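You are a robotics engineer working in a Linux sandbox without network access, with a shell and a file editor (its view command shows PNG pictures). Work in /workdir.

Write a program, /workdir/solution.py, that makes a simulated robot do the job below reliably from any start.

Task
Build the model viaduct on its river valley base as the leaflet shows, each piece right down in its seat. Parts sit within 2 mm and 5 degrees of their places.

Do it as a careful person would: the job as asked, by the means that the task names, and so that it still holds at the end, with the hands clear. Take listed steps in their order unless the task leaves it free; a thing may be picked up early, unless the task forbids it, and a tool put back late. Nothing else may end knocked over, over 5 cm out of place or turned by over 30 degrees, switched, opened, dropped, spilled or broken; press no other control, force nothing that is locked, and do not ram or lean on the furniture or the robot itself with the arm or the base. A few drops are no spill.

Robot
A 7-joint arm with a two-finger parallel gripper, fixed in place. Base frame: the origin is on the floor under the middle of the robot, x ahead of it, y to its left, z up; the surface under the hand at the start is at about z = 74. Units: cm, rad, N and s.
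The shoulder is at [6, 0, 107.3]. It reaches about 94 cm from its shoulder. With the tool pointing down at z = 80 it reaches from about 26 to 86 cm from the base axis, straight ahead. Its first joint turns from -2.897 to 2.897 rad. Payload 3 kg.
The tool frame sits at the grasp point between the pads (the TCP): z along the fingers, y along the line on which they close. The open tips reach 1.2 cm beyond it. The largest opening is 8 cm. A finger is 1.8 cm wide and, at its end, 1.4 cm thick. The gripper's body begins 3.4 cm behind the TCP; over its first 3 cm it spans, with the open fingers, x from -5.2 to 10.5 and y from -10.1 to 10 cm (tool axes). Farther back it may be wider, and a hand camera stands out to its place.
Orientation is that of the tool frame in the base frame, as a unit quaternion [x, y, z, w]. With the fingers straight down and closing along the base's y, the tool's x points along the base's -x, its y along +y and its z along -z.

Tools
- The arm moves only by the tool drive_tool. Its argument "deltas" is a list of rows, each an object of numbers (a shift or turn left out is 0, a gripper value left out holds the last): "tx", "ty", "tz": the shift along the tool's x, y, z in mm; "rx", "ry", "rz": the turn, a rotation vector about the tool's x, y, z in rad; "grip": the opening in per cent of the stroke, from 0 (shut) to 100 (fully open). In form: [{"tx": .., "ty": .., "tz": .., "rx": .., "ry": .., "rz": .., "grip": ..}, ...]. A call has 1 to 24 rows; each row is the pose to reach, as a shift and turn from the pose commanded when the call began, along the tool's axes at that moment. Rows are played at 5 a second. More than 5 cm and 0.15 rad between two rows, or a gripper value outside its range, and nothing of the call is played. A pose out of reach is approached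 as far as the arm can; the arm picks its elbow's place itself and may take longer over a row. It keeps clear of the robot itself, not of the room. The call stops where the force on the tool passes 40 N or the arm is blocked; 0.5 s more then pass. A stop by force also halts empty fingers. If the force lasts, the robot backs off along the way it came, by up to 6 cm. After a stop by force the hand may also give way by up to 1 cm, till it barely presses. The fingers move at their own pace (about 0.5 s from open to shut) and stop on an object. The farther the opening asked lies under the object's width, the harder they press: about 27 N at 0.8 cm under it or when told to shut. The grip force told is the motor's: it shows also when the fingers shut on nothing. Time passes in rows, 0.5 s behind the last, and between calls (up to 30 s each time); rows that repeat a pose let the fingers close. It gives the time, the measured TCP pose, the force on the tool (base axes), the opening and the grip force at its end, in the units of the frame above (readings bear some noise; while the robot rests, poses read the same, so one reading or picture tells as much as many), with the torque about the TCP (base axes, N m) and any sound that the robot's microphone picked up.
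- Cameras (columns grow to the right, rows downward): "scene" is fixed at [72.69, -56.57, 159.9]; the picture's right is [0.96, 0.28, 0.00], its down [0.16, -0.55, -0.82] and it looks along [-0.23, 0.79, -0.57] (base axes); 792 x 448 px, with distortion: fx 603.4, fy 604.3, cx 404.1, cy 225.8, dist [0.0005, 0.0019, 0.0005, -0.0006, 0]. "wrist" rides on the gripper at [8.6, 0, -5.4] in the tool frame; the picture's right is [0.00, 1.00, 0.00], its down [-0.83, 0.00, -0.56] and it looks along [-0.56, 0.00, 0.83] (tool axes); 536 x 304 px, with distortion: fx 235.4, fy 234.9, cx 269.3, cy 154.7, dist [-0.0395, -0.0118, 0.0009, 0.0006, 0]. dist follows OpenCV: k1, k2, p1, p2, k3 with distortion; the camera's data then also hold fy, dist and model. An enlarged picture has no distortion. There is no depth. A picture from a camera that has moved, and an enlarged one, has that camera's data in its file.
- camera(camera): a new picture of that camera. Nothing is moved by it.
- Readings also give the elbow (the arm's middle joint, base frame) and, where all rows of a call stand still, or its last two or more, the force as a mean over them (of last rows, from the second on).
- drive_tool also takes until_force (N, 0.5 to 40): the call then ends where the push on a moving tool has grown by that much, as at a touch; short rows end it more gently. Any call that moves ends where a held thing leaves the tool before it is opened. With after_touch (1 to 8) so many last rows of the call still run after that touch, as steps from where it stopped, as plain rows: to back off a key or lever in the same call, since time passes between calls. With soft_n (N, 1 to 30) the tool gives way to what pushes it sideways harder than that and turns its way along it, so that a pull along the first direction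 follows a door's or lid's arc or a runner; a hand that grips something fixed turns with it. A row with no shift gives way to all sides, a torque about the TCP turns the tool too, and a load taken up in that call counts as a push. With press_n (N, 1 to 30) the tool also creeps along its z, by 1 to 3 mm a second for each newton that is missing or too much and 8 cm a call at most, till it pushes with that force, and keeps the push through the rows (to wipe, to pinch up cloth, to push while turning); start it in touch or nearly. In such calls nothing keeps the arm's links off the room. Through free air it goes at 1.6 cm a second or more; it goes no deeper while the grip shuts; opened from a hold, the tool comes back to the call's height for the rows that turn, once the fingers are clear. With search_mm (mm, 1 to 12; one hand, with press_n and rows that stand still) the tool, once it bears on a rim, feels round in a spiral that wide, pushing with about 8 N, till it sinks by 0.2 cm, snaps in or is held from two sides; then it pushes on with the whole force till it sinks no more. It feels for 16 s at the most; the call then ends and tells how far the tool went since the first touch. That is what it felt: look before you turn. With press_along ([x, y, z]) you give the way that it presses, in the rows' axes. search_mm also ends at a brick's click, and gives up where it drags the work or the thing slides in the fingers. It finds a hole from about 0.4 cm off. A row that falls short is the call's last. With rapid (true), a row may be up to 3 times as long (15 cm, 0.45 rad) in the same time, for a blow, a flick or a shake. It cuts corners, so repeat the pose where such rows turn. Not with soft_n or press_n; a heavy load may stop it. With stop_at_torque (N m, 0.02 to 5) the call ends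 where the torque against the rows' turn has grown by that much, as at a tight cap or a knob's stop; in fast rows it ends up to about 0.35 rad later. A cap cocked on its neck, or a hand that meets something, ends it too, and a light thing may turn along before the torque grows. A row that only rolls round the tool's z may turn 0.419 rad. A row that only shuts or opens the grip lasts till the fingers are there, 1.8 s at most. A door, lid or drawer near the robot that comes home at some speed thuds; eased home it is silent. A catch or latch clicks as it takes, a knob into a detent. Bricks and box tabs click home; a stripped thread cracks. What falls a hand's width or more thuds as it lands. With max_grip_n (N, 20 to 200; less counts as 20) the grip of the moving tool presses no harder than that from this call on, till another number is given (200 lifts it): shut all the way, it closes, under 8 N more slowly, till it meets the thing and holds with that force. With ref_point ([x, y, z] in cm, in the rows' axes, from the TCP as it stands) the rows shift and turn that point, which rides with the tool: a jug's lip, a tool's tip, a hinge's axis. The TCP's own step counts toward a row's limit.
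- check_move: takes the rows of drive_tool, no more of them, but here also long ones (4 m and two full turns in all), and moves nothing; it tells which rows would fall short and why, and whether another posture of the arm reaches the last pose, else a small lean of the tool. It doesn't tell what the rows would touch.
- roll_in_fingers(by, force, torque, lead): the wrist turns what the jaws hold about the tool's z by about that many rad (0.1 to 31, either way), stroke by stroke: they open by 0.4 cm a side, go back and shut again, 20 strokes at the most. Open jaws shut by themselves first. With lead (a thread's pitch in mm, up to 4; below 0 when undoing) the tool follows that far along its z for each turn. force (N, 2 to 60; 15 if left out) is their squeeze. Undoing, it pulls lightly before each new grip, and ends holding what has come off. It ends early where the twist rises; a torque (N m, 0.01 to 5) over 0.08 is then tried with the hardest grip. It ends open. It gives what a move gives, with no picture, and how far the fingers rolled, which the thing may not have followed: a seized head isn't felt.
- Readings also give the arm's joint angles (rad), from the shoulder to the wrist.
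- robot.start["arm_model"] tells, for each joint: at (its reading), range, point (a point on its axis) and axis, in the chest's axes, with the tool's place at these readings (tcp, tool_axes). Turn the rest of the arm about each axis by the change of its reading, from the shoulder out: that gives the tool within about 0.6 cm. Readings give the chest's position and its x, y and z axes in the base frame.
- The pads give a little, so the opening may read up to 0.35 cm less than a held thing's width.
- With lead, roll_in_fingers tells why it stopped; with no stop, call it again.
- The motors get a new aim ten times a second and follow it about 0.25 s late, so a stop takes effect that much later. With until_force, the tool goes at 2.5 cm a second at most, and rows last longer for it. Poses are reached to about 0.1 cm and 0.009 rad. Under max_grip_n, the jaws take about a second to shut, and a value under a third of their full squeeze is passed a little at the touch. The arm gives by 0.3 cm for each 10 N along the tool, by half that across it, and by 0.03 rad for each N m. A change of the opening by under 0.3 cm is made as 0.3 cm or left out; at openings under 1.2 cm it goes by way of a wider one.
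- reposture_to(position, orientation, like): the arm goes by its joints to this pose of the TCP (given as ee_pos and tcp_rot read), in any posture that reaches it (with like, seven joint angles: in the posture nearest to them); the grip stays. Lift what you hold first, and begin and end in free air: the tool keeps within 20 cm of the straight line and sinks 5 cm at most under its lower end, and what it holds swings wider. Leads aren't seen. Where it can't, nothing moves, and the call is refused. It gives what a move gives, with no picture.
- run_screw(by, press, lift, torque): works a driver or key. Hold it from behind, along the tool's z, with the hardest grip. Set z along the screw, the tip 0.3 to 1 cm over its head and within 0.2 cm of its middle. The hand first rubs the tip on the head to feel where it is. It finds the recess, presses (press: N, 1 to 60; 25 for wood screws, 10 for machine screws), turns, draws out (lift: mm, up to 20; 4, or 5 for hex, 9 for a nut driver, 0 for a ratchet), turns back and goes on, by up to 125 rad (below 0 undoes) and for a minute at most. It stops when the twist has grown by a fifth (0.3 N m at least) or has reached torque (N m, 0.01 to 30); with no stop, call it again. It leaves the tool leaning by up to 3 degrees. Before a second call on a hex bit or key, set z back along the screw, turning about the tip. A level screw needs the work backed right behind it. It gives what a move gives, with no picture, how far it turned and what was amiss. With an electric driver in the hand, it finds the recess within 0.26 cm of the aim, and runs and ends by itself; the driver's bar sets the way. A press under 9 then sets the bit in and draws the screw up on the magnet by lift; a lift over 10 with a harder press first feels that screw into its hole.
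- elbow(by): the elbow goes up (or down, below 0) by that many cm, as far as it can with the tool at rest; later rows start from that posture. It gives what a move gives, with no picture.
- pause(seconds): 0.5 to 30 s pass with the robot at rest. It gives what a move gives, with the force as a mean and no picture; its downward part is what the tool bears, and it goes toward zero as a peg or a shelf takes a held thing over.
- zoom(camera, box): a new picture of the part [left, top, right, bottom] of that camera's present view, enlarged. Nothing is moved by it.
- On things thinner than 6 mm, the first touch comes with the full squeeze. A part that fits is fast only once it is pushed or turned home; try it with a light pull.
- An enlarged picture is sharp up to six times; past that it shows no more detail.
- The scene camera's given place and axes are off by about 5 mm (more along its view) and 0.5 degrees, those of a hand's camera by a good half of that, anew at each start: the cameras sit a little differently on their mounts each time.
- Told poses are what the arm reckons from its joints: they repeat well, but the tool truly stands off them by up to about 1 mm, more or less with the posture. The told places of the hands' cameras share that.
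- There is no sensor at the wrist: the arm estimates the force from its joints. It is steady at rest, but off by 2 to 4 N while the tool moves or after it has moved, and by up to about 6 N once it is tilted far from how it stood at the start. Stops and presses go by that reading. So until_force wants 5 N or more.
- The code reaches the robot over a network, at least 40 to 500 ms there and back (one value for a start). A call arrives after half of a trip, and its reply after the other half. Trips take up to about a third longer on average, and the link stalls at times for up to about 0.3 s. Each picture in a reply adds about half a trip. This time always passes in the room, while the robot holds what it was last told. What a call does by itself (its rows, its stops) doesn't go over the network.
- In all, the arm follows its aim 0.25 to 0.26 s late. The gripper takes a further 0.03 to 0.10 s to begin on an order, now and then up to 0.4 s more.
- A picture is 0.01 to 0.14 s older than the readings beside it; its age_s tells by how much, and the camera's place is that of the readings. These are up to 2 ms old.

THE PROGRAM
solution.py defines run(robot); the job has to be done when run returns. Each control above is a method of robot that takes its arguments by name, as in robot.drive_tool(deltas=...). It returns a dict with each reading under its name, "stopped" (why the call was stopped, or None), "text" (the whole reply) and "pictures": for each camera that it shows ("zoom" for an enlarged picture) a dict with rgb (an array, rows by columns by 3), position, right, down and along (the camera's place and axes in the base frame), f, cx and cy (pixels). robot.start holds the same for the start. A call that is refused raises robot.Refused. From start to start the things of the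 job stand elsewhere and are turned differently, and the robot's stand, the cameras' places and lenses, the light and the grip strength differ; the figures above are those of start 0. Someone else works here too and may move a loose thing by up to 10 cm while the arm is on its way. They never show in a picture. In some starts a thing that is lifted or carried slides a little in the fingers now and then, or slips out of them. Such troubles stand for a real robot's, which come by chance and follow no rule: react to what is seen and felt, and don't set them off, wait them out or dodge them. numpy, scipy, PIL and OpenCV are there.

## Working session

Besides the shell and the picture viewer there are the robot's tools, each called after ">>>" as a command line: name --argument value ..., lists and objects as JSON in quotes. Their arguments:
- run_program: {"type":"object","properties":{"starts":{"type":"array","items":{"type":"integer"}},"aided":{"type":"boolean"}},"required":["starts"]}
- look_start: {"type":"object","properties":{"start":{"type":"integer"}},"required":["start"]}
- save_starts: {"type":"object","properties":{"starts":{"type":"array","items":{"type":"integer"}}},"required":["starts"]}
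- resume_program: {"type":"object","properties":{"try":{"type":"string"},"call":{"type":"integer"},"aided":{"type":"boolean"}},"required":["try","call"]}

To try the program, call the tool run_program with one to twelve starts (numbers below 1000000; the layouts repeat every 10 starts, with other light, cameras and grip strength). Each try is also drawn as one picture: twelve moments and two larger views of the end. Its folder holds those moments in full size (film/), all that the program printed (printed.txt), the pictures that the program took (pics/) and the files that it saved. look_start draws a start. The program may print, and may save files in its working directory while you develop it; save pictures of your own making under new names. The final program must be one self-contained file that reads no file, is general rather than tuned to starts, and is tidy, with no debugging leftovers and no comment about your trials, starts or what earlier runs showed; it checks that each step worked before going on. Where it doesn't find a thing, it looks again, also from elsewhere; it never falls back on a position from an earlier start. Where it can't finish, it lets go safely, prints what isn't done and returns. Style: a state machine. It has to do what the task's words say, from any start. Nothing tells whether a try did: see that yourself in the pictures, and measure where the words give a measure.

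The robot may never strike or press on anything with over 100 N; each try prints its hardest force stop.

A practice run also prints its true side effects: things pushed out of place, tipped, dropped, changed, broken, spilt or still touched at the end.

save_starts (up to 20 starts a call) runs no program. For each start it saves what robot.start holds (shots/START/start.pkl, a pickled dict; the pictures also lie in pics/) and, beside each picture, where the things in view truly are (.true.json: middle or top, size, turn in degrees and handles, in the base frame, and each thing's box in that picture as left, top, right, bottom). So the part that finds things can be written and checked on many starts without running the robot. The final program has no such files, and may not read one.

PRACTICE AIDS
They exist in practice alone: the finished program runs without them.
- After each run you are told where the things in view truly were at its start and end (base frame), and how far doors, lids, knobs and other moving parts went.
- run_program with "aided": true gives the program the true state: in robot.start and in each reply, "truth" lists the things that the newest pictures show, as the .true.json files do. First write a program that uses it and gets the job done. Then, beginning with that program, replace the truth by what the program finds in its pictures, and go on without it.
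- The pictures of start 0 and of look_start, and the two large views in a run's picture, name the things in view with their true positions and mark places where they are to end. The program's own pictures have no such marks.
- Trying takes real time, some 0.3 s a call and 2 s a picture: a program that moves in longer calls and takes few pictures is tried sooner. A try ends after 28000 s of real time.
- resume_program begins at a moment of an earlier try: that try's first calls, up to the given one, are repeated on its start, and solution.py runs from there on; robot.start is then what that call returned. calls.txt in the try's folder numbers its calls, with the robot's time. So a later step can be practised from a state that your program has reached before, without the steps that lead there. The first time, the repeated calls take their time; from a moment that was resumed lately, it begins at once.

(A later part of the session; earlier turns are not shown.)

```bash
cd /workdir; cat dev/core.py dev/sight.py
```

```text
from collections import Counter
from functools import lru_cache
from itertools import islice, product

import numpy as np
import cv2
from numpy.linalg import inv as inverse
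from scipy.linalg import eigh
from scipy.ndimage import gaussian_filter1d, grey_dilation
from scipy.spatial import ConvexHull
from scipy.spatial.transform import Rotation

# ---------------------------------------------------------------- rigid motions

UP = np.array([0.0, 0.0, 1.0])


def pose(position=(0, 0, 0), rotation=None):
    matrix = np.eye(4)
    matrix[:3, 3] = position
    if rotation is not None:
        matrix[:3, :3] = rotation
    return matrix


def turn(vector):
    return Rotation.from_rotvec(vector).as_matrix()


def turn_vector(rotation):
    return Rotation.from_matrix(rotation).as_rotvec()


def turn_onto(source, target):
    return Rotation.align_vectors([target], [source])[0].as_matrix()


def flat_pose(x, y, z, yaw=0.0):
    return pose((x, y, z), turn(UP * yaw))


def apply(matrix, points):
    return np.asarray(points, float) @ matrix[:3, :3].T + matrix[:3, 3]


def twist_pose(twist):
    return pose(twist[:3], turn(twist[3:]))


def pose_twist(matrix):
    return np.r_[matrix[:3, 3], turn_vector(matrix[:3, :3])]


def yaw_of(matrix):
    return np.arctan2(matrix[1, 0], matrix[0, 0])


def offset(first, second, points=((0, 0, 0), (5, 0, 0), (0, 5, 0)), axes=3):
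    """How far apart two poses put the same points, at most. With two axes, height does not count."""
    return np.linalg.norm((apply(first, points) - apply(second, points))[:, :axes], axis=1).max()


def unit(vector):
    return np.asarray(vector, float) / max(np.linalg.norm(vector), 1e-9)


# ---------------------------------------------------------------- shapes

COLOURS = {
    "pale": (195, 170, 128), "stone": (152, 123, 82), "granite": (105, 92, 73), "slate": (81, 71, 60),
    "timber": (105, 80, 53), "door": (255, 214, 150), "glass": (200, 195, 164), "brick": (120, 74, 49),
    "grass": (104, 112, 53), "water": (78, 91, 76), "soil": (70, 54, 38), "wood": (174, 139, 92),
    "table": (174, 153, 124), "ballast": (100, 81, 60), "rail": (232, 201, 151),
    "slot": (77, 66, 47), "rubber": (65, 58, 46), "metal": (200, 178, 149),
}
MATERIALS = list(COLOURS)


class Shape:
    """A union of convex solids, each given as (corner points, material)."""

    def __init__(self, solids):
        self.points = np.vstack([points for points, _ in solids])
        self.faces, normals, materials, edges, buried, first = [], [], [], [], [], 0
        hulls = [ConvexHull(points) for points, _ in solids]
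        self.bounds = [hull.equations for hull in hulls]
        self.centroid = np.average([hull.points.mean(axis=0) for hull in hulls], 0, [hull.volume for hull in hulls])
        for (points, material), planes in zip(solids, self.bounds):
            owners = {}
            for index in np.unique(np.round(planes, 4) + 0.0, axis=0, return_index=True)[1]:
                normal, offset = planes[index, :3], planes[index, 3]
                ring = np.flatnonzero(np.abs(points @ normal + offset) < 1e-4)
                spokes = points[ring] - points[ring].mean(axis=0)
                ring = ring[np.argsort(np.arctan2(np.cross(spokes[0], spokes) @ normal, spokes @ spokes[0]))] + first
                for ends in zip(ring, np.roll(ring, 1)):
                    owners.setdefault(tuple(sorted(ends)), []).append(len(self.faces))
                skin = self.points[ring] * 0.99 + self.points[ring].mean(axis=0) * 0.01 + normal * 1e-3
                buried.append(any((skin @ other[:, :3].T + other[:, 3] < 1e-4).all() for other in self.bounds))
                self.faces.append(ring)
                normals.append(normal)
                materials.append(MATERIALS.index(material))
            edges += [ends + tuple(faces) for ends, faces in owners.items() if len(faces) == 2]
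            first += len(points)
        self.normals, self.materials, self.edges = np.array(normals), np.array(materials), np.array(edges)
        self.exposed = ~np.array(buried)
        self.edges = self.edges[self.exposed[self.edges[:, 2:]].any(axis=1)]
        self.anchors = np.array([ring[0] for ring in self.faces])
        self.low, self.high = self.points.min(axis=0), self.points.max(axis=0)
        self.centre = (self.low + self.high) / 2
        self.hull = self.points[ConvexHull(self.points).vertices]
        self.radius = np.linalg.norm(self.hull - self.centre, axis=1).max()

    def rests(self):
        """Yields the poses in which the shape lies steadily on level ground, its weight over the origin."""
        for normal in np.unique(np.round(ConvexHull(self.hull).equations[:, :3], 4) + 0.0, axis=0):
            lying = pose(rotation=turn_onto(normal, -UP)) @ pose(-self.centroid)
            corners = apply(lying, self.hull)
            height = -corners[:, 2].min()
            if ConvexHull(corners[corners[:, 2] < 0.03 - height, :2]).equations[:, 2].max() < -0.3 * height:
                yield pose(UP * height) @ lying

    def skin(self, spacing):
        """Points that cover the outer faces."""
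        points = []
        for face in np.flatnonzero(self.exposed):
            ring = self.points[self.faces[face]]
            for b, c in zip(ring[1:], ring[2:]):
                count = int(np.linalg.norm([b - ring[0], c - ring[0], c - b], axis=1).max() / spacing) + 1
                i, j = np.tril_indices(count + 1)
                points.append(ring[0] + np.outer(i - j, b - ring[0]) / count + np.outer(j, c - ring[0]) / count)
        points = np.vstack([self.hull] + points)
        kept = np.unique(np.round(points / spacing), axis=0, return_index=True)[1]
        return np.vstack([self.hull, points[kept]])


class Body:
    def __init__(self, shape, place):
        self.shape, self.pose = shape, place

    @property
    def middle(self):
        return apply(self.pose, self.shape.centre)

    @property
    def corners(self):
        return apply(self.pose, self.shape.hull)

    def distance(self, points, limit=4.0):
        """How far points lie outside the body (negative inside), up to the limit."""
        local = apply(inverse(self.pose), points)
        result = np.full(len(local), limit)
        near = np.flatnonzero(((local > self.shape.low - limit) & (local < self.shape.high + limit)).all(axis=1))
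        for planes in self.shape.bounds if len(near) else ():
            result[near] = np.minimum(result[near], (local[near] @ planes[:, :3].T + planes[:, 3]).max(axis=1))
        return result


def loft(*levels):
    """Corners of stacked rectangles, each (middle x, middle y, length, width, z)."""
    return np.array([(x + i * dx / 2, y + j * dy / 2, z)
                     for x, y, dx, dy, z in levels for i in (-1, 1) for j in (-1, 1)], float)


def block(x, y, dx, dy, bottom, top):
    return loft((x, y, dx, dy, bottom), (x, y, dx, dy, top))


def peg(x, y, dx, dy, bottom, height, bevel):
    top = bottom + height
    return loft((x, y, dx, dy, bottom), (x, y, dx, dy, top - bevel), (x, y, dx - 2 * bevel, dy - 2 * bevel, top))


def extrude(outline, axis, start, end):
    return np.array([np.insert(np.array(corner, float), axis, level) for corner in outline for level in (start, end)])


# ---------------------------------------------------------------- pictures

GAMMA = 2.2
FEATURE_MIX = np.array([[0.33, 2.2, 0.6], [0.45, -2.2, 0.6], [0.22, 0.0, -1.2]])


def features(rgb):
    """Log brightness and two stressed log colour ratios: their steps ignore exposure and colour cast."""
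    return np.log(np.maximum(rgb, 0) + 14.0) @ FEATURE_MIX


ALBEDO = features(np.array(list(COLOURS.values())))
TOP_LIGHT, FRONT_LIGHT = np.array([0.0, -0.04, -0.06]), np.array([0.43, 0.03, 0.02])


class View:
    """An undistorted picture and its camera. `screens` are the fingers, where they hide part of it."""

    def __init__(self, rgb, focal, centre, camera):
        self.rgb = rgb.astype(np.float32)
        self.height, self.width = rgb.shape[:2]
        self.f, self.centre, self.pose = focal, np.array(centre, float), camera
        self.screens = []

    def local(self, points):
        return (points - self.pose[:3, 3]) @ self.pose[:3, :3]

    def pixels(self, local):
        return local[..., :2] / np.maximum(local[..., 2:], 0.5) * self.f + self.centre

    def project(self, points):
        return self.pixels(self.local(points))

    def inside(self, pixels, margin=0):
        return ((pixels >= margin) & (pixels <= np.array([self.width, self.height]) - 1 - margin)).all(axis=-1)

    def crop(self, ends):
        """Cuts line segments down to their parts in the picture; those outside shrink to points."""
        corners = self.rays(np.array([(0, 0), (1, 0), (1, 1), (0, 1)]) * (self.width - 1.0, self.height - 1.0))
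        first, last = (self.local(ends) @ np.cross(corners, np.roll(corners, -1, axis=0)).T).transpose(1, 0, 2)
        crossing = first / np.where(first == last, 1e-9, first - last)
        enter = np.where(first < 0, np.where(last < 0, 1, crossing), 0).max(axis=1)
        leave = np.maximum(np.where(last < 0, crossing.clip(0, 1), 1).min(axis=1), enter)
        return ends[:, :1] + np.column_stack([enter, leave])[..., None] * np.diff(ends, axis=1)

    def rays(self, pixels):
        return np.concatenate([(pixels - self.centre) / self.f, np.ones_like(pixels[..., :1])], axis=-1)


def sample(image, pixels):
    """Bilinear values of an image at a two-dimensional array of pixel positions."""
    return cv2.remap(image, pixels.astype(np.float32), None, cv2.INTER_LINEAR, borderMode=cv2.BORDER_REPLICATE)


def clip_near(polygon, near=1.0):
    kept = []
    for a, b in zip(polygon, np.roll(polygon, -1, axis=0)):
        if a[2] >= near:
            kept.append(a)
        if (a[2] >= near) != (b[2] >= near):
            kept.append(a + (b - a) * (near - a[2]) / (b[2] - a[2]))
    return np.array(kept)


class Rendering:
    """Which face of which body each pixel of a view should show. Face 0 is the backdrop."""

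    def __init__(self, view, bodies, backdrop="table"):
        self.view = view
        self.labels = np.zeros((view.height, view.width), np.int32)
        nearness = np.zeros(self.labels.shape, np.float32)
        across = ((np.arange(view.width) - view.centre[0]) / view.f).astype(np.float32)
        down = ((np.arange(view.height) - view.centre[1]) / view.f).astype(np.float32)[:, None]
        planes, normals, materials = [np.zeros((1, 3))], [UP[None]], [[MATERIALS.index(backdrop)]]
        self.first, count = {}, 1
        size = np.array([view.width, view.height])
        for body in list(bodies) + view.screens:
            shape = body.shape
            local = view.local(apply(body.pose, shape.points))
            pixels = view.pixels(local)
            normal = shape.normals @ body.pose[:3, :3].T
            facing = normal @ view.pose[:3, :3]
            offset = np.einsum("ij,ij->i", facing, local[shape.anchors])
            plane = facing / np.where(np.abs(offset) < 1e-6, 1e-6, offset)[:, None]
            in_view = local[:, 2].max() > 1 and (pixels.max(axis=0) >= 0).all() and (pixels.min(axis=0) < size).all()
            for face in np.flatnonzero(shape.exposed & (offset < -0.05)) if in_view else ():
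                ring = shape.faces[face]
                if local[ring, 2].max() <= 1:
                    continue
                outline = pixels[ring] if local[ring, 2].min() >= 1 else view.pixels(clip_near(local[ring]))
                x0, y0 = np.maximum(outline.min(axis=0), 0).astype(int)
                x1, y1 = np.minimum(outline.max(axis=0) + 2, size).astype(int)
                if x1 <= x0 or y1 <= y0:
                    continue
                mask = np.zeros((y1 - y0, x1 - x0), np.uint8)
                cv2.fillConvexPoly(mask, np.round((outline - (x0, y0)) * 16).astype(np.int32), 1, cv2.LINE_8, 4)
                a, b, c = plane[face].astype(np.float32)
                depth = np.minimum(a * across[x0:x1] + b * down[y0:y1] + c, 1 / max(local[ring, 2].min(), 1))
                nearer = (mask > 0) & (depth > nearness[y0:y1, x0:x1])
                nearness[y0:y1, x0:x1][nearer] = depth[nearer]
                self.labels[y0:y1, x0:x1][nearer] = count + face
            self.first[body] = count
            count += len(shape.faces)
            planes.append(plane)
            normals.append(normal)
            materials.append(shape.materials)
        self.planes, self.normals, self.materials = np.vstack(planes), np.vstack(normals), np.concatenate(materials)
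        facing = (-self.normals @ view.pose[:3, 2:3]).clip(0)
        self.features = ALBEDO[self.materials] + self.normals[:, 2:] * TOP_LIGHT + facing * FRONT_LIGHT

    def at(self, pixels):
        x, y = np.round(pixels).astype(int).transpose(pixels.ndim - 1, *range(pixels.ndim - 1))
        return self.labels[y.clip(0, self.view.height - 1), x.clip(0, self.view.width - 1)]


# ---------------------------------------------------------------- edge matching

# How much the features vary within one surface, and how far a real edge's step may be from the expected.
GRAIN, SHADING = np.float32([0.09, 0.028, 0.02]), np.float32([0.27, 0.075, 0.048])
SEEN = 0.52


class Edges:
    """The visible, contrasting edges of some bodies in one view, cut into short pieces."""

    def __init__(self, rendering, bodies, piece=14.0):
        view = self.view = rendering.view
        ends = view.crop(np.vstack([apply(body.pose, body.shape.points)[body.shape.edges[:, :2]] for body in bodies]))
        faces = np.vstack([body.shape.edges[:, 2:] + rendering.first[body] for body in bodies])
        owner = np.repeat(np.arange(len(bodies)), [len(body.shape.edges) for body in bodies])
        local = view.local(ends)
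        span = np.diff(view.pixels(local), axis=1)[:, 0]
        length = np.linalg.norm(span, axis=1)
        counts = np.where((local[..., 2].min(axis=1) > 1) & (length > 7), np.ceil(length / piece), 0).astype(int)
        edge = np.repeat(np.arange(len(counts)), counts)
        rank = np.arange(len(edge)) - np.repeat(np.cumsum(counts) - counts, counts)
        trim = (1.5 / length[edge])[:, None]
        along = trim + (1 - 2 * trim) * (rank[:, None] + np.linspace(0.07, 0.93, 7)) / counts[edge, None]
        along /= along + (1 - along) * local[edge, 1:, 2] / local[edge, :1, 2]
        points = ends[edge, :1] + along[..., None] * (ends[edge, 1:] - ends[edge, :1])
        local = view.local(points)
        pixels = view.pixels(local)
        normal = span[edge, ::-1] * (-1, 1) / length[edge, None]

        near, far = (np.array([rendering.at(pixels + side * gap * normal[:, None]) for side in (-1, 1)])
                     for gap in (1.4, 3.0))
        owned = ((near == faces[edge, :1]) | (near == faces[edge, 1:])).any(axis=0)
        hidden = (np.einsum("spkj,pkj->spk", rendering.planes[near], local) > 1 + 0.06 / local[..., 2]).any(axis=0)
        looks = rendering.features
        step = (looks[near[1]] + looks[far[1]] - looks[near[0]] - looks[far[0]]) / 2
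< truncated lines 327-328 >
...  clean = np.linalg.norm(looks[near] - looks[far], axis=-1).max(axis=0) < 0.22
        alike = np.linalg.norm(step - expected[:, None], axis=-1) < 0.25
        good = owned & ~hidden & alike & view.inside(pixels, 5)
        keep = (good.sum(axis=1) >= 5) & (contrast(expected) > 3.5)

        self.share = good[keep] / good[keep].sum(axis=1, keepdims=True)
        self.samples, self.normal, self.expected = pixels[keep], normal[keep], expected[keep]
        self.owner = owner[edge[keep]]
        self.trust = np.where((good & clean).sum(axis=1) >= 5, 1.0, 0.25)[keep] * (contrast(self.expected) / 4 - 0.6).clip(0, 1)
        self.points = np.einsum("pk,pkj->pj", self.share, points[keep])
        middle = view.local(self.points)
        slope = np.column_stack([self.normal, -(self.normal * middle[:, :2]).sum(axis=1) / middle[:, 2]])
        self.gradient = (slope * view.f / middle[:, 2:]) @ view.pose[:3, :3].T

    def jacobian(self, frame):
        """Pixels across each piece for a small twist about `frame`, in that frame's axes."""
        lever = np.cross(self.points - frame[:3, 3], self.gradient)
        return np.hstack([self.gradient @ frame[:3, :3], lever @ frame[:3, :3]])

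    def read(self, reach):
        """For each piece and offset across it: the exact place of a colour step there, and its score."""
        if not len(self.points):
            return np.zeros((2, 0, 2 * reach + 1))
        offsets = np.arange(-reach - 4, reach + 5)
        grid = self.samples[:, :, None] + offsets[:, None] * self.normal[:, None, None]
        values = sample(self.view.rgb, grid.reshape(len(grid), -1, 2)).reshape(*grid.shape[:3], 3)
        looks = features(np.einsum("pk,pkoc->poc", self.share, values))
        score = step_score((looks[:, 6:-2] + looks[:, 7:-1] - looks[:, 1:-7] - looks[:, 2:-6]) / 2,
                           self.expected[:, None])
        light = np.einsum("pk,pkoc->poc", self.share, 255 * (values / 255) ** GAMMA)
        change = gaussian_filter1d(light, 0.8, axis=1, order=1)
        direction = light[:, 6:-2] - light[:, 2:-6]
        direction /= np.linalg.norm(direction, axis=2, keepdims=True) + 1e-6
        left, mid, right = ((change[:, k:k + 2 * reach + 1] * direction).sum(axis=2) for k in (3, 4, 5))
        peak = (mid >= left) & (mid > right) & (mid > 0.2)
        fraction = np.where(peak, 0.5 * (left - right) / np.minimum(left - 2 * mid + right, -1e-6), 0)
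        return np.array([offsets[4:-4] + fraction, peak * score * self.trust[:, None]])


def contrast(step):
    return np.linalg.norm(step / GRAIN, axis=-1)


def step_score(seen, expected):
    """The chance that a colour step is the expected edge, rather than texture or some other edge."""
    size, miss = np.minimum(seen ** 2 @ GRAIN ** -2, 60), (seen - expected) ** 2 @ SHADING ** -2
    ratio = (3 + size) / (3 + miss)
    return 1 - 1 / (1 + ratio * ratio * ratio / 45)


def nearest_steps(steps, predicted, width):
    shifts, scores = steps
    weights = scores / (1 + ((shifts - predicted[:, None]) / width) ** 2) ** 2
    best = np.arange(len(predicted)), weights.argmax(axis=1)
    return shifts[best], weights[best]


def solve(steps, jacobian, sigma, so_far, start, width):
    """Robust least squares: the change of the unknowns that lays the pieces on the steps."""
    change = start
    for tolerance in np.geomspace(width, 1.2, 5):
        shifts, weights = nearest_steps(steps, jacobian @ change, tolerance)
        weighted = jacobian.T * weights / tolerance ** 2
        change = np.linalg.solve(weighted @ jacobian + np.diag(sigma ** -2), weighted @ shifts - so_far / sigma ** 2)
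    return change


def sweep(steps, jacobian, sigma, spread):
    """Tries a grid over the three least known unknowns; gives the best and the grid's pitch in pixels."""
    axes = [axis for axis in np.argsort(-spread)[:3] if spread[axis] > 1.5]
    if not axes:
        return np.zeros(6), 1.5
    counts = np.ceil(spread[axes] / 1.5).clip(1, 10).astype(int)
    pitch = max(1.5, (spread[axes] / counts).max())
    grid = np.zeros((np.prod(2 * counts + 1), 6))
    ticks = [np.linspace(-2.5, 2.5, 2 * count + 1) * sigma[axis] for axis, count in zip(axes, counts)]
    grid[:, axes] = np.stack(np.meshgrid(*ticks), axis=-1).reshape(-1, len(axes))
    lag = np.arange(-int(1.5 * pitch), int(1.5 * pitch) + 1)
    scores = grey_dilation(steps[1], structure=-0.35 * (lag[None] / pitch) ** 2, mode="constant").clip(0)
    rows = np.arange(0, len(scores), len(scores) // 500 + 1)
    columns = (grid @ jacobian[rows].T + scores.shape[1] / 2).astype(int).clip(0, scores.shape[1] - 1)
    total = scores[rows, columns].sum(axis=1) - 0.3 * ((grid / sigma) ** 2).sum(axis=1)
    return grid[total.argmax()], pitch


def locate(views, group, scene, frame, sigma):
    """Moves a group of bodies as one till its edges meet those in the views.

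    `sigma` tells how far it may be off, as a twist about `frame`. The result, from 0 to 1, is the
    share of the expected edges that were found, lowered if those that fix one direction are missing."""
    sigma, total = np.maximum(sigma, 1e-4), np.zeros(6)
    scene = [body for body in scene if body not in group] + list(group)
    for stage in range(3):
        edges = [Edges(Rendering(view, scene), group) for view in views]
        jacobian = np.vstack([found.jacobian(frame) for found in edges])
        if len(jacobian) < 8:
            return 0.0
        spread = 2.5 * sigma * np.percentile(np.abs(jacobian), 97, axis=0)
        reach = int(np.clip(np.linalg.norm(spread) + 4, 6, 70)) if stage == 0 else (8, 4)[stage - 1]
        steps = np.concatenate([found.read(reach) for found in edges], axis=1)
        start, width = sweep(steps, jacobian, sigma, spread) if stage == 0 else (np.zeros(6), 3.0 / stage)
        change = solve(steps, jacobian, sigma, total, start, width)
        total += change
        motion = frame @ twist_pose(change) @ inverse(frame)
        frame = motion @ frame
        for body in group:
            body.pose = motion @ body.pose
    weights = nearest_steps(steps, jacobian @ change, 1.6)[1]
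    trust = np.concatenate([found.trust for found in edges])
    found, expected = (jacobian.T * share @ jacobian + np.diag(2 / sigma ** 2) for share in (weights, trust))
    return float(min(weights.sum() / trust.sum(), eigh(found, expected, eigvals_only=True)[0] + 0.25))


def refit(views, group, scene, frame, sigma, leeway=(1, 4), lenience=0.07):
    """Locates bodies near their known poses, with more leeway if need be. On failure they stay as they were.

    A fit that needs no leeway is believed on less evidence."""
    before = [body.pose for body in group]
    for factor in leeway:
        quality = locate(views, group, scene, frame, np.where(sigma < 0, -sigma, sigma * factor))
        if 0.25 < quality and (factor > 1 or quality < 0.7):
            quality = locate(views, group, scene, group[0].pose @ inverse(before[0]) @ frame, np.abs(sigma) / 2)
        if quality > SEEN - lenience * (factor == 1):
            return True
        for body, place in zip(group, before):
            body.pose = place
    return False


def in_sight(views, body, scene):
    return sum(Edges(Rendering(view, scene), [body]).trust.sum() for view in views) > 20


def calibrate(views, bodies, known):
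    """Fits bodies that lie at known heights and the hand camera's seat on its mount, all together.

    `known` is the mount's correction so far. Gives the further correction."""
    first = 3 * len(bodies)
    sigma = np.r_[[0.5, 0.5, 0.03] * len(bodies), [0.25] * 3, [0.005] * 3, ([0.03] * 3 + [0.0008] * 3) * len(views)]
    total = np.zeros(len(sigma))
    total[first:first + 6] = pose_twist(known)
    correction = np.eye(4)
    for reach, width in ((12, 6.0), (7, 3.0), (4, 2.0)):
        blocks, steps = [], []
        for index, view in enumerate(views):
            edges = Edges(Rendering(view, bodies), bodies)
            rows = np.zeros((len(edges.points), len(sigma)))
            for number, body in enumerate(bodies):
                own = edges.owner == number
                rows[own, 3 * number:3 * number + 3] = edges.jacobian(pose(body.middle))[own][:, [0, 1, 5]]
            for column in (first, first + 6 + 6 * index):
                rows[:, column:column + 6] = -edges.jacobian(view.pose)
            blocks.append(rows)
            steps.append(edges.read(reach))
        change = solve(np.concatenate(steps, axis=1), np.vstack(blocks), sigma, total, np.zeros(len(sigma)), width)
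        total += change
        for body, (x, y, yaw) in zip(bodies, change[:first].reshape(-1, 3)):
            body.pose = pose(body.middle) @ flat_pose(x, y, 0, yaw) @ pose(-body.middle) @ body.pose
        shared, *own = change[first:].reshape(-1, 6)
        correction = correction @ twist_pose(shared)
        for view, twist in zip(views, own):
            view.pose = view.pose @ twist_pose(shared + twist)
    return correction


# ---------------------------------------------------------------- searching

SECTORS = 16


@lru_cache(maxsize=None)
def template(kind, rest, backdrop, sector):
    """Pairs of points on either side of a lying thing's edges, seen from one sector, and the steps between them."""
    body = Body(kind.shape, kind.rests[rest])
    azimuth, elevation = (sector % SECTORS) * 2 * np.pi / SECTORS, (sector // SECTORS + 0.5) * np.pi / 12
    along = -np.array([np.cos(azimuth) * np.cos(elevation), np.sin(azimuth) * np.cos(elevation), np.sin(elevation)])
    right = unit(np.cross(along, UP))
    distance, scale = 30 + 2 * kind.shape.radius, 4 / kind.grain
    size = int(2.6 * kind.shape.radius * scale) + 20
    camera = pose(body.middle - distance * along, np.column_stack([right, np.cross(along, right), along]))
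    view = View(np.zeros((size, size, 3)), distance * scale, (size / 2, size / 2), camera)
    rendering = Rendering(view, [body], backdrop)
    image = cv2.GaussianBlur(rendering.features[rendering.labels].astype(np.float32), (0, 0), 1.4)
    slopes = np.stack([cv2.Sobel(image, cv2.CV_32F, 1, 0), cv2.Sobel(image, cv2.CV_32F, 0, 1)], axis=-2)
    strength = np.linalg.norm(slopes, axis=(2, 3)) * (rendering.labels > 0)
    pixels = []
    while len(pixels) < 48 and strength.max() > 0.5:
        pixels.append(np.unravel_index(strength.argmax(), strength.shape)[::-1])
        cv2.circle(strength, tuple(map(int, pixels[-1])), max(4, size // 22), 0, -1)
    pixels = np.array(pixels, int).reshape(-1, 2)
    normal = np.linalg.svd(slopes[pixels[:, 1], pixels[:, 0]])[0][..., 0]
    inner, outer = (sample(image, (pixels + side * 4 * normal)[None])[0] for side in (-1, 1))
    rays = view.rays(pixels.astype(float))
    depth = 1 / np.einsum("ij,ij->i", rays, rendering.planes[rendering.at(pixels)])
    points = apply(camera, rays * depth.clip(30, 30 + 4 * kind.shape.radius)[:, None])
    across = normal @ camera[:3, :2].T * kind.grain
    clear = contrast(outer - inner) > 4
    return (points - across)[clear], (points + across)[clear], (outer - inner)[clear]


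def scan(views, kind, rest, backdrop, spots, yaws):
    """Rates each pairing of a yaw and a spot by how much of the thing's outline the views show there."""
    total, weight = np.zeros((2, len(yaws), len(spots)))
    for view in views:
        shown = np.flatnonzero(view.inside(view.project(spots), -20) & (view.local(spots)[:, 2] > 5))
        if not len(shown):
            continue
        sight = view.pose[:3, 3] - spots[shown] - UP * kind.rests[rest][2, 3]
        distance = np.linalg.norm(sight, axis=1)
        blur = 0.35 * kind.grain * view.f / np.median(distance)
        image = cv2.GaussianBlur(features(view.rgb).astype(np.float32), (0, 0), max(blur, 0.5))
        band = (np.arcsin(sight[:, 2] / distance) / (np.pi / 12)).astype(int).clip(0, 5)
        origins = view.local(spots[shown]).astype(np.float32)
        for row, yaw in enumerate(yaws):
            azimuth = np.round((np.arctan2(sight[:, 1], sight[:, 0]) - yaw) * SECTORS / 2 / np.pi).astype(int)
            sectors = band * SECTORS + azimuth % SECTORS
            axes = (turn(UP * yaw).T @ view.pose[:3, :3]).astype(np.float32)
            for sector in np.unique(sectors):
                *sides, expected = template(kind, rest, backdrop, int(sector))
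                if len(expected) < 6:
                    continue
                members = np.flatnonzero(sectors == sector)[:30000]
                inner, outer = (view.pixels(origins[members, None] + side.astype(np.float32) @ axes) for side in sides)
                seen = view.inside(inner, 2)
                scores = step_score(sample(image, outer) - sample(image, inner), expected) * seen
                total[row, shown[members]] += scores.mean(axis=1)
                weight[row, shown[members]] += seen.mean(axis=1)
    return total / np.maximum(weight + 0.3, 1.0)


def spots_in(frame, length, width, pitch):
    """A grid over a rectangle about a frame's origin."""
    x, y = (np.linspace(-size / 2, size / 2, int(size / pitch) + 1) for size in (length, width))
    return apply(frame, np.stack(np.meshgrid(x, y, 0.0), axis=-1).reshape(-1, 3))


def search(views, kind, scene, ground, count=1, yaws=None, rests=(0,), tilt=0.0, least=0.45):
    """Finds up to `count` things of a kind that lie clear of the known ones.

    `ground` holds the spots where they may lie, by the material there; `tilt` is how far they may be propped up."""
    pitch = 1.2 * kind.grain / kind.shape.radius
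    guesses = []
    for rest, (backdrop, spots) in product(rests, ground.items()):
        full = np.pi if kind.reversible and rest == 0 else 2 * np.pi
        turns = np.linspace(0, full, int(full / pitch) + 1, endpoint=False) if yaws is None else yaws
        scores = scan(views, kind, rest, backdrop, spots, turns)
        for _ in range(3 * count + 4):
            row, column = np.unravel_index(scores.argmax(), scores.shape)
            guesses.append((scores[row, column], flat_pose(*spots[column], turns[row]), rest))
            similar = np.cos(turns - turns[row]) > np.cos(4 * pitch)
            scores[np.ix_(similar, np.linalg.norm(spots - spots[column], axis=1) < 4 * kind.grain)] = 0
    guesses = [(score, frame, Part(kind, frame @ kind.rests[rest])) for score, frame, rest in guesses if score > 0.12]
    guesses = [guess for guess in sorted(guesses, key=lambda guess: -guess[0]) if not guess[2].overlaps(scene)]
    sigma = np.array([0.6 * kind.grain, 0.6 * kind.grain, 0.04 + 3 * tilt, tilt, tilt, 0.7 * pitch])
    fitted = [(score + locate(views, [part], scene, frame, sigma), frame, part)
              for score, frame, part in guesses[:3 * (count + len(rests) + 1)]]
    found = []
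    for rating, frame, part in sorted(fitted, key=lambda entry: -entry[0]):
        if len(found) < count and rating > least and not part.overlaps(scene + found):
            if locate(views, [part], scene + found, frame, sigma / 2.5) > least:
                found.append(part)
    return found
```

```bash
cd /workdir; cat dev/kit.py dev/arm.py
```

```text
# ---------------------------------------------------------------- the kit

SIDES = (-1, 1)
RIVER, BANK, SPRINGING, DECK = 1.42, 3.62, 9.1, 15.7
AXIS, SPAN = 2.0, 10.8
TRAY, HOLDER = 0.6, 0.65


def base_solids():
    solids = [(block(0, 0, 43.95, 14.85, 0, 1.36), "soil"), (block(0, 0, 17.04, 14.85, 1.36, 1.44), "water"),
              (peg(-17.5, -4.98, 2.16, 1.18, 3.63, 0.67, 0.15), "pale")]
    for side in SIDES:
        bank = [(side * x, z) for x, z in ((8.52, 1.36), (8.52, 1.44), (13.5, 3.63), (21.9, 3.63), (21.9, 1.36))]
        solids += [(extrude(bank, 1, -7.4, 7.4), "grass"),
                   (peg(side * SPAN / 2, AXIS, 1.35, 2.96, 1.44, 0.78, 0.15), "pale"),
                   (peg(side * 17.5, AXIS, 1.35, 2.96, 3.63, 0.78, 0.15), "pale")]
    return solids


def footing_solids():
    cutwaters = [(0, side * 4.3, z) for side in SIDES for z in (0, 1.6)]
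    return [(np.vstack([block(0, 0, 3.2, 5.6, 0, 2.2), cutwaters]), "granite"),
            (peg(0, 0, 1.35, 2.96, 2.2, 0.78, 0.15), "pale")]


def pier_solids():
    ribs = [(peg(side * 0.65, 0, 0.57, 2.36, 5.49, 0.6, 0.14), "pale") for side in SIDES]
    return [(block(0, 0, 2.5, 5.0, 0, 5.14), "stone"), (block(0, 0, 2.79, 5.28, 5.14, 5.49), "pale")] + ribs


def abutment_solids():
    """The ledge that carries an arch points along -x."""
    solids = [(block(-0.63, 0, 4.65, 5.0, 0, 5.49), "stone"), (block(0, 0, 3.39, 5.0, 5.49, 11.12), "stone"),
              (block(0, 0, 3.39, 5.79, 11.12, 12.09), "pale"), (peg(0, 0, 1.1, 1.18, 12.09, 0.6, 0.14), "pale"),
              (peg(-2.33, 0, 0.57, 2.36, 5.49, 0.6, 0.14), "pale")]
    for side in SIDES:
        solids += [(block(0.05, side * 2.43, 3.3, 0.75, 12.09, 14.33), "stone"),
                   (block(0.05, side * 2.43, 3.39, 0.83, 14.33, 14.59), "pale")]
    return solids


def arch_solids():
    curve = [(4.17 * np.cos(angle), 0.8 + 4.17 * np.sin(angle)) for angle in np.linspace(0, np.pi, 11)]
    solids = [(extrude([a, b, (b[0], 5.65), (a[0], 5.65)], 1, -2.5, 2.5), "stone") for a, b in zip(curve, curve[1:])]
    for side in SIDES:
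        solids += [(block(side * 4.765, 0, 1.19, 5.0, 0, 5.65), "stone"),
                   (block(0, side * 2.3, 9.7, 0.58, 6.5, 6.62), "slot")]
    return solids + [(block(0, 0, 10.72, 5.79, 5.65, 6.61), "pale")]


def track_solids():
    rails = [(block(0, side * 0.875, 39, 0.13, 1.24, 1.31), "rail") for side in SIDES]
    return [(block(0, 0, 39, 3.39, 0, 0.8), "ballast")] + rails


def parapet_solids():
    """The origin is at the foot of the wall, above the tongue."""
    return [(peg(0, 0, 9.6, 0.55, 0, 0.6, 0.13) * (1, 1, -1), "pale"), (block(0, 0, 10.6, 0.59, 0, 2.02), "brick"),
            (block(0, 0, 10.6, 0.61, 2.02, 2.21), "pale")]


def hut_solids():
    """The door and the window face -y."""
    return [(block(0, 0, 3.6, 2.4, 0, 2.51), "timber"),
            (extrude([(-1.3, 2.51), (1.3, 2.51), (0, 3.31)], 0, -1.9, 1.9), "slate"),
            (block(-0.8, -1.2, 1.0, 0.04, 0.01, 2.2), "door"), (block(0.8, -1.2, 1.0, 0.04, 1.1, 2.01), "glass")]


def tray_solids(length, width, holders=()):
    return [(block(0, 0, length, width, 0, TRAY), "wood")] + [
        (block(x, y, 11.2, 1.58, TRAY, TRAY + HOLDER), "wood") for x, y in holders]


class Grip:
    """A way to hold a part: the tool's pose in the part's frame, and the width between the pads."""

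    def __init__(self, width, camera_yaw, tips, lean, shift, cost):
        rise = 1.2 * np.cos(lean) + 0.9 * abs(np.sin(lean))
        self.width, self.cost = width, cost
        self.tool = pose((0, 0, tips + rise), tool_axes(camera_yaw, lean))
        self.tool[:2, 3] = shift * np.cos(camera_yaw), shift * np.sin(camera_yaw)


def tool_axes(camera_yaw, lean=0.0):
    """Fingers down, the camera towards a yaw; a positive lean lowers the camera."""
    return turn(UP * camera_yaw) @ np.diag([1.0, -1.0, -1.0]) @ turn((0, -lean, 0))


def grips(width, camera_yaws, tips, leans, shifts=(0,), cost=0.0):
    """Grips from above, with the finger tips reaching down to a height on the part. Angles in degrees."""
    return [Grip(width, np.radians(yaw), tips, np.radians(lean), shift, cost + abs(lean) / 12 + abs(shift) / 1.5)
            for yaw in camera_yaws for lean in leans for shift in shifts]


class Kind:
    """A kind of thing. `grain` is the size of the details by which it is searched for, `entry` the
    depth to which it goes into its seat, `reversible` whether it looks the same turned end for end."""

    def __init__(self, name, solids, grain, reversible=True, entry=0.0, holds=()):
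        self.name, self.shape, self.grain, self.reversible = name, Shape(solids), grain, reversible
        self.entry, self.grips = entry, holds
        self.skin = self.shape.skin(0.8)
        self.foot = self.shape.hull[self.shape.hull[:, 2] < 0.05]
        self.ends = [np.eye(4), flat_pose(0, 0, 0, np.pi)] if reversible else [np.eye(4)]
        self.rests = [np.eye(4)]
        for rest in self.shape.rests() if holds else ():
            if all(rest[2, :3] @ (known @ end)[2, :3] < 0.98 for known, end in product(self.rests, self.ends)):
                self.rests.append(rest)


class Part(Body):
    def __init__(self, kind, place):
        super().__init__(kind.shape, place)
        self.kind = kind

    def overlaps(self, bodies):
        skin = apply(self.pose, self.kind.skin)
        others = [body for body in bodies if body is not self]
        return any(np.mean(body.distance(skin, 0.1) < -0.2) > 0.02 or
                   (body.kind is self.kind and np.linalg.norm(body.middle - self.middle) < 2.5)
                   for body in others if body.kind not in TRAYS)


TOP = Shape([(block(0, 0, 400, 400, -2, 0), "table")])
BASE = Kind("base", base_solids(), 1.3, reversible=False)
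FOOTING = Kind("pier footing", footing_solids(), 0.45, entry=0.8, holds=grips(3.2, (90, 270), 0.4, (0, 12, -12)))
PIER = Kind("pier", pier_solids(), 0.4, entry=0.8, holds=grips(2.5, (90, 270), 2.7, (0, 12, -12)))
ABUTMENT = Kind("abutment", abutment_solids(), 0.5, reversible=False, entry=0.8,
                holds=grips(5.8, (180,), 10.7, (0, 8, 16, -8, -16)) + grips(5.8, (0,), 10.7, (0, 16, -16), cost=1)
                + grips(3.4, (90, 270), 10.5, (0, 12, -12), cost=2))
ARCH = Kind("arch", arch_solids(), 0.45, entry=0.6,
            holds=grips(5.8, (0, 180), 5.1, (0, 10, 20, 25, 30, 35, 40, -10, -20), (0, 1.5, 3, 4.2)))
TRACK = Kind("track", track_solids(), 0.7, entry=0.6, holds=grips(3.4, (0, 180), 0.22, (0,)))
PARAPET = Kind("parapet", parapet_solids(), 0.3, entry=0.6, holds=grips(0.6, (0, 180), 1.5, (0, 8, 14, -8, -14)))
HUT = Kind("hut", hut_solids(), 0.35, reversible=False, entry=0.7, holds=grips(3.8, (270,), 1.0, (15, 20, 25, 30)))

PIECES = (FOOTING, PIER, ABUTMENT, ARCH, TRACK, PARAPET, HUT)

HOLDERS = [(x, y) for x in (-14, 0, 14) for y in (1.2, 4.82)]
TRAYS = {
    Kind("masonry tray", tray_solids(19, 31), 1.2): (FOOTING, PIER, ABUTMENT, HUT),
    Kind("arch tray", tray_solids(17, 31), 1.2): (ARCH,),
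    Kind("track tray", tray_solids(44, 13, HOLDERS), 1.2, reversible=False): (TRACK, PARAPET),
}

# The leaflet's steps 2 to 8: each piece and its seat in the frame of the base.
LEAFLET = (
    [(FOOTING, flat_pose(side * SPAN / 2, AXIS, RIVER)) for side in SIDES]
    + [(PIER, flat_pose(side * SPAN / 2, AXIS, BANK)) for side in SIDES]
    + [(ABUTMENT, flat_pose(17.9, AXIS, BANK)), (ABUTMENT, flat_pose(-17.9, AXIS, BANK, np.pi))]
    + [(ARCH, flat_pose(bay * SPAN, AXIS, SPRINGING)) for bay in (-1, 1, 0)]
    + [(TRACK, flat_pose(0, AXIS, DECK))]
    + [(PARAPET, flat_pose(bay * SPAN, AXIS + side * 2.3, DECK)) for side in (1, -1) for bay in (-1, 1, 0)]
    + [(HUT, flat_pose(-17.5, -4.98, BANK))]
)


# ---------------------------------------------------------------- the robot

FINGER = Shape([(block(0, 0.72, 1.85, 1.44, -0.95, 1.2), "rubber"),
                (loft((0, 1.0, 2.0, 1.1, -0.9), (0, 1.95, 2.1, 1.4, -3.4)), "metal")])
PALM = Shape([
    (block(0, 0, 4.2, 20.2, -10.5, -3.4), "metal"), (block(-4.1, 0, 2.2, 3.0, -8.2, -4.1), "rubber"),
    (apply(pose((8.6, 0, -5.4), turn((0, -0.6, 0))), block(0, 0, 2.4, 2.4, -2.5, 0)), "rubber"),
    (loft((5.0, 0, 6.0, 1.0, -9.6), (8.5, 0, 1.5, 1.0, -6.5)), "rubber"),
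    (extrude([(4.8 * np.cos(a), 4.8 * np.sin(a)) for a in np.arange(8) * np.pi / 4], 2, -27, -10.5), "metal"),
])
FINGER_SKIN, PALM_SKIN = FINGER.skin(0.35), PALM.skin(0.9)
STROKE = 8.0


def finger_poses(gap):
    return [flat_pose(0, gap / 2, 0), flat_pose(0, -gap / 2, 0, np.pi)]


def finger_skin(gap):
    return np.vstack([apply(place, FINGER_SKIN) for place in finger_poses(gap)])


def raised(place, height):
    return pose(UP * height) @ place


class Arm:
    """Straight moves of the tool, and what the arm can reach. `tool` is the measured pose, `aim` the commanded."""

    WRIST_RANGE = np.radians((-190, 102))

    def __init__(self, robot):
        self.robot = robot
        model = robot.start["arm_model"]
        points, tcp, axis = np.array(model["point"]), np.array(model["tcp"]), np.array(model["axis"][6])
        self.shoulder = points[0] + robot.start["chest position"]
        self.links = np.linalg.norm(points[3] - points[0]), np.linalg.norm(points[4] - points[3])
        self.hand_length = (tcp - points[4]) @ axis
        self.wrist_offset = np.linalg.norm(np.cross(tcp - points[4], axis))
        self.note(robot.start)
        self.aim = self.tool

    def note(self, reply):
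        self.tool = pose(reply["ee_pos"], Rotation.from_quat(reply["tcp_rot"]).as_matrix())
        self.gap, self.squeeze = reply["finger_gap"], reply["gripper_force"]
        self.stopped = reply["stopped"]

    def wrist(self, tool):
        inward = unit(apply(inverse(tool), self.shoulder) * (1, 1, 0))
        return apply(tool, inward * self.wrist_offset - UP * self.hand_length)

    def posture(self, tool):
        """The reach that is left at a tool pose, and about how far the last joint is turned there."""
        x, y, z = apply(inverse(tool), self.shoulder) + UP * self.hand_length
        spare = sum(self.links) - np.hypot(np.hypot(x, y) - self.wrist_offset, z)
        return spare, (-np.arctan2(y, x) + 1.25 * np.pi) % (2 * np.pi) - 1.25 * np.pi

    def forearm_room(self, tool, points):
        """How far points are from the wrist and the forearm, taken to run straight to the shoulder."""
        wrist = self.wrist(tool)
        along = unit(self.shoulder - wrist)
        nearest = wrist + np.outer(((points - wrist) @ along).clip(0), along)
        return np.linalg.norm(points - nearest, axis=1).min() - 7.0

    def bend(self, tool):
        """About how far the hand is bent down from the line of the forearm, with the elbow up."""
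        (upper, fore), line = self.links, self.wrist(tool) - self.shoulder
        distance = np.linalg.norm(line)
        corner = np.arccos(np.clip((fore ** 2 + distance ** 2 - upper ** 2) / (2 * fore * distance), -1, 1))
        forearm = np.arcsin(line[2] / distance) - corner - 0.21
        return forearm - np.arctan2(tool[2, 2], tool[:2, 2] @ unit(line[:2]))

    def strain(self, tool):
        """A cost for working at a tool pose and just over it; infinite where the arm cannot."""
        spare, wrist = self.posture(tool)
        spare = min(spare, self.posture(raised(tool, 5))[0])
        if not (0.7 < spare < 48 and tool[2, 2] < -0.55 and self.WRIST_RANGE[0] < wrist < self.WRIST_RANGE[1]):
            return np.inf
        bend = self.bend(tool)
        cramp = 1.5 * max(0.0, 2.5 - spare) + 4 * max(0.0, 0.7 + tool[2, 2]) + 6 * max(0.0, 0.25 - bend)
        return cramp + 0.25 * wrist ** 2 if bend > -0.3 else np.inf

    def within_reach(self, tool, spare=0.7):
        """The pose itself or, if that is too far out, one drawn towards the shoulder."""
        tool = tool.copy()
        for _ in range(4):
            tool[:2, 3] += unit((self.shoulder - tool[:3, 3])[:2]) * max(0.0, spare - self.posture(tool)[0])
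        return tool

    def path(self, start, goal, step):
        """Poses from start to goal, eased at both ends, that turn the way the last joint allows."""
        bearings = [np.arctan2(*(end[:2, 3] - self.shoulder[:2])[::-1]) for end in (start, goal)]
        swing = (bearings[1] - bearings[0] + np.pi) % (2 * np.pi) - np.pi
        swing -= self.posture(goal)[1] - self.posture(start)[1]
        rest = turn_vector(start[:3, :3].T @ turn(-UP * swing) @ goal[:3, :3])
        direct = turn_vector(start[:3, :3].T @ goal[:3, :3])
        if np.linalg.norm(direct) < 1.0:
            swing, rest = 0.0, direct
        shift = goal[:3, 3] - start[:3, 3]
        count = int(1.3 * max(np.linalg.norm(shift) / step, (abs(swing) + np.linalg.norm(rest)) / 0.13)) + 1
        shares = np.arange(1, count + 1) / count
        shares -= 0.3 * np.sin(2 * np.pi * shares) / (2 * np.pi)
        return [pose(start[:3, 3] + share * shift, turn(UP * swing * share) @ start[:3, :3] @ turn(rest * share))
                for share in shares]

    def follow(self, poses, opening=None, **options):
        """Drives through poses. False if the move was cut short."""
        for first in range(0, len(poses), 24):
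            rows = []
            for place in poses[first:first + 24]:
                twist = pose_twist(inverse(self.aim) @ place) * (10, 10, 10, 1, 1, 1)
                rows.append(dict(zip(("tx", "ty", "tz", "rx", "ry", "rz"), twist.tolist())))
                if opening is not None:
                    rows[-1]["grip"] = float(np.clip(100 * opening / STROKE, 0, 100))
            self.note(self.robot.drive_tool(deltas=rows, **options))
            if self.stopped or offset(self.tool, place) > 1.0:
                self.aim = self.tool
                return False
            # Single landings scatter, so only a part of each miss is taken to be the arm's bias.
            self.aim = place @ twist_pose(0.4 * pose_twist(inverse(place) @ self.tool))
        return True

    def move(self, goal, step=3.0, opening=None, **options):
        return self.follow(self.path(self.aim, goal, step), opening, **options)

    def slide(self, shift, step=3.0, **options):
        """Moves without touching the orientation, which the arm keeps better than it finds it."""
        return self.move(pose(shift) @ self.aim, step, **options)

    def nudge(self, goal, axis):
        """A fine correction. The arm skips or rounds up tiny steps, so it goes by way of a small roll about an axis."""
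        detour = pose(goal[:3, 3] + UP * 0.25, turn(axis * 0.03) @ goal[:3, :3])
        return self.follow(self.path(self.aim, detour, 0.5) + [goal], until_force=8)

    def set_opening(self, opening):
        self.follow([self.aim] * 2, opening)

    def holds(self, width):
        return width - 0.4 < self.gap < width + 0.3 and self.squeeze > 5


def camera_pose(picture):
    axes = np.column_stack([picture["right"], picture["down"], picture["along"]])
    return pose(picture["position"], Rotation.from_matrix(axes).as_matrix())


class Cameras:
    """Takes undistorted, enlarged pictures, with the cameras' poses corrected as far as they are known."""

    def __init__(self, robot, arm):
        self.robot, self.arm = robot, arm
        self.frames = {name: View(picture["rgb"], picture["f"], (picture["cx"], picture["cy"]), camera_pose(picture))
                       for name, picture in robot.start["pictures"].items()}
        self.mount = inverse(arm.tool) @ self.frames["wrist"].pose
        self.correction = {"wrist": np.eye(4), "scene": np.eye(4)}

    def correct(self, camera, motion):
        self.correction[camera] = self.correction[camera] @ motion

    def look(self, camera, points=None, largest=3.0):
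        """The camera's whole view, or that part of it which holds some points."""
        frame = self.frames[camera]
        if camera == "wrist":
            frame.pose = self.arm.tool @ self.mount
        size = np.array([frame.width, frame.height], float)
        middle, half = size / 2, size / 2
        if points is not None:
            pixels = frame.project(points).clip(0, size)
            low, high = pixels.min(axis=0), pixels.max(axis=0)
            half = size / 2 * np.clip(((high - low + 24) / size).max(), 1 / largest, 1)
            middle = np.clip((low + high) / 2, half, size - half)
        picture = self.robot.zoom(camera=camera, box=np.r_[middle - half, middle + half].tolist())["pictures"]["zoom"]
        told = camera_pose(picture)
        view = View(picture["rgb"], picture["f"], (picture["cx"] - 0.5, picture["cy"] - 0.5),
                    told @ self.correction[camera])
        if camera == "wrist":
            self.arm.tool = told @ inverse(self.mount)
        view.screens = [Body(FINGER, self.arm.tool @ place) for place in finger_poses(self.arm.gap)]
        return view

    def aimed(self, target, camera_yaw, lean, height):
        """The tool pose, at a height over a point, from which the hand camera looks at that point."""
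        tool = pose(rotation=tool_axes(camera_yaw, lean))
        camera = tool @ self.mount
        tool[:3, 3] = target - camera[:3, 3] + camera[:3, 2] * (height + camera[2, 3]) / camera[2, 2]
        return self.arm.within_reach(tool, 2.0)
```

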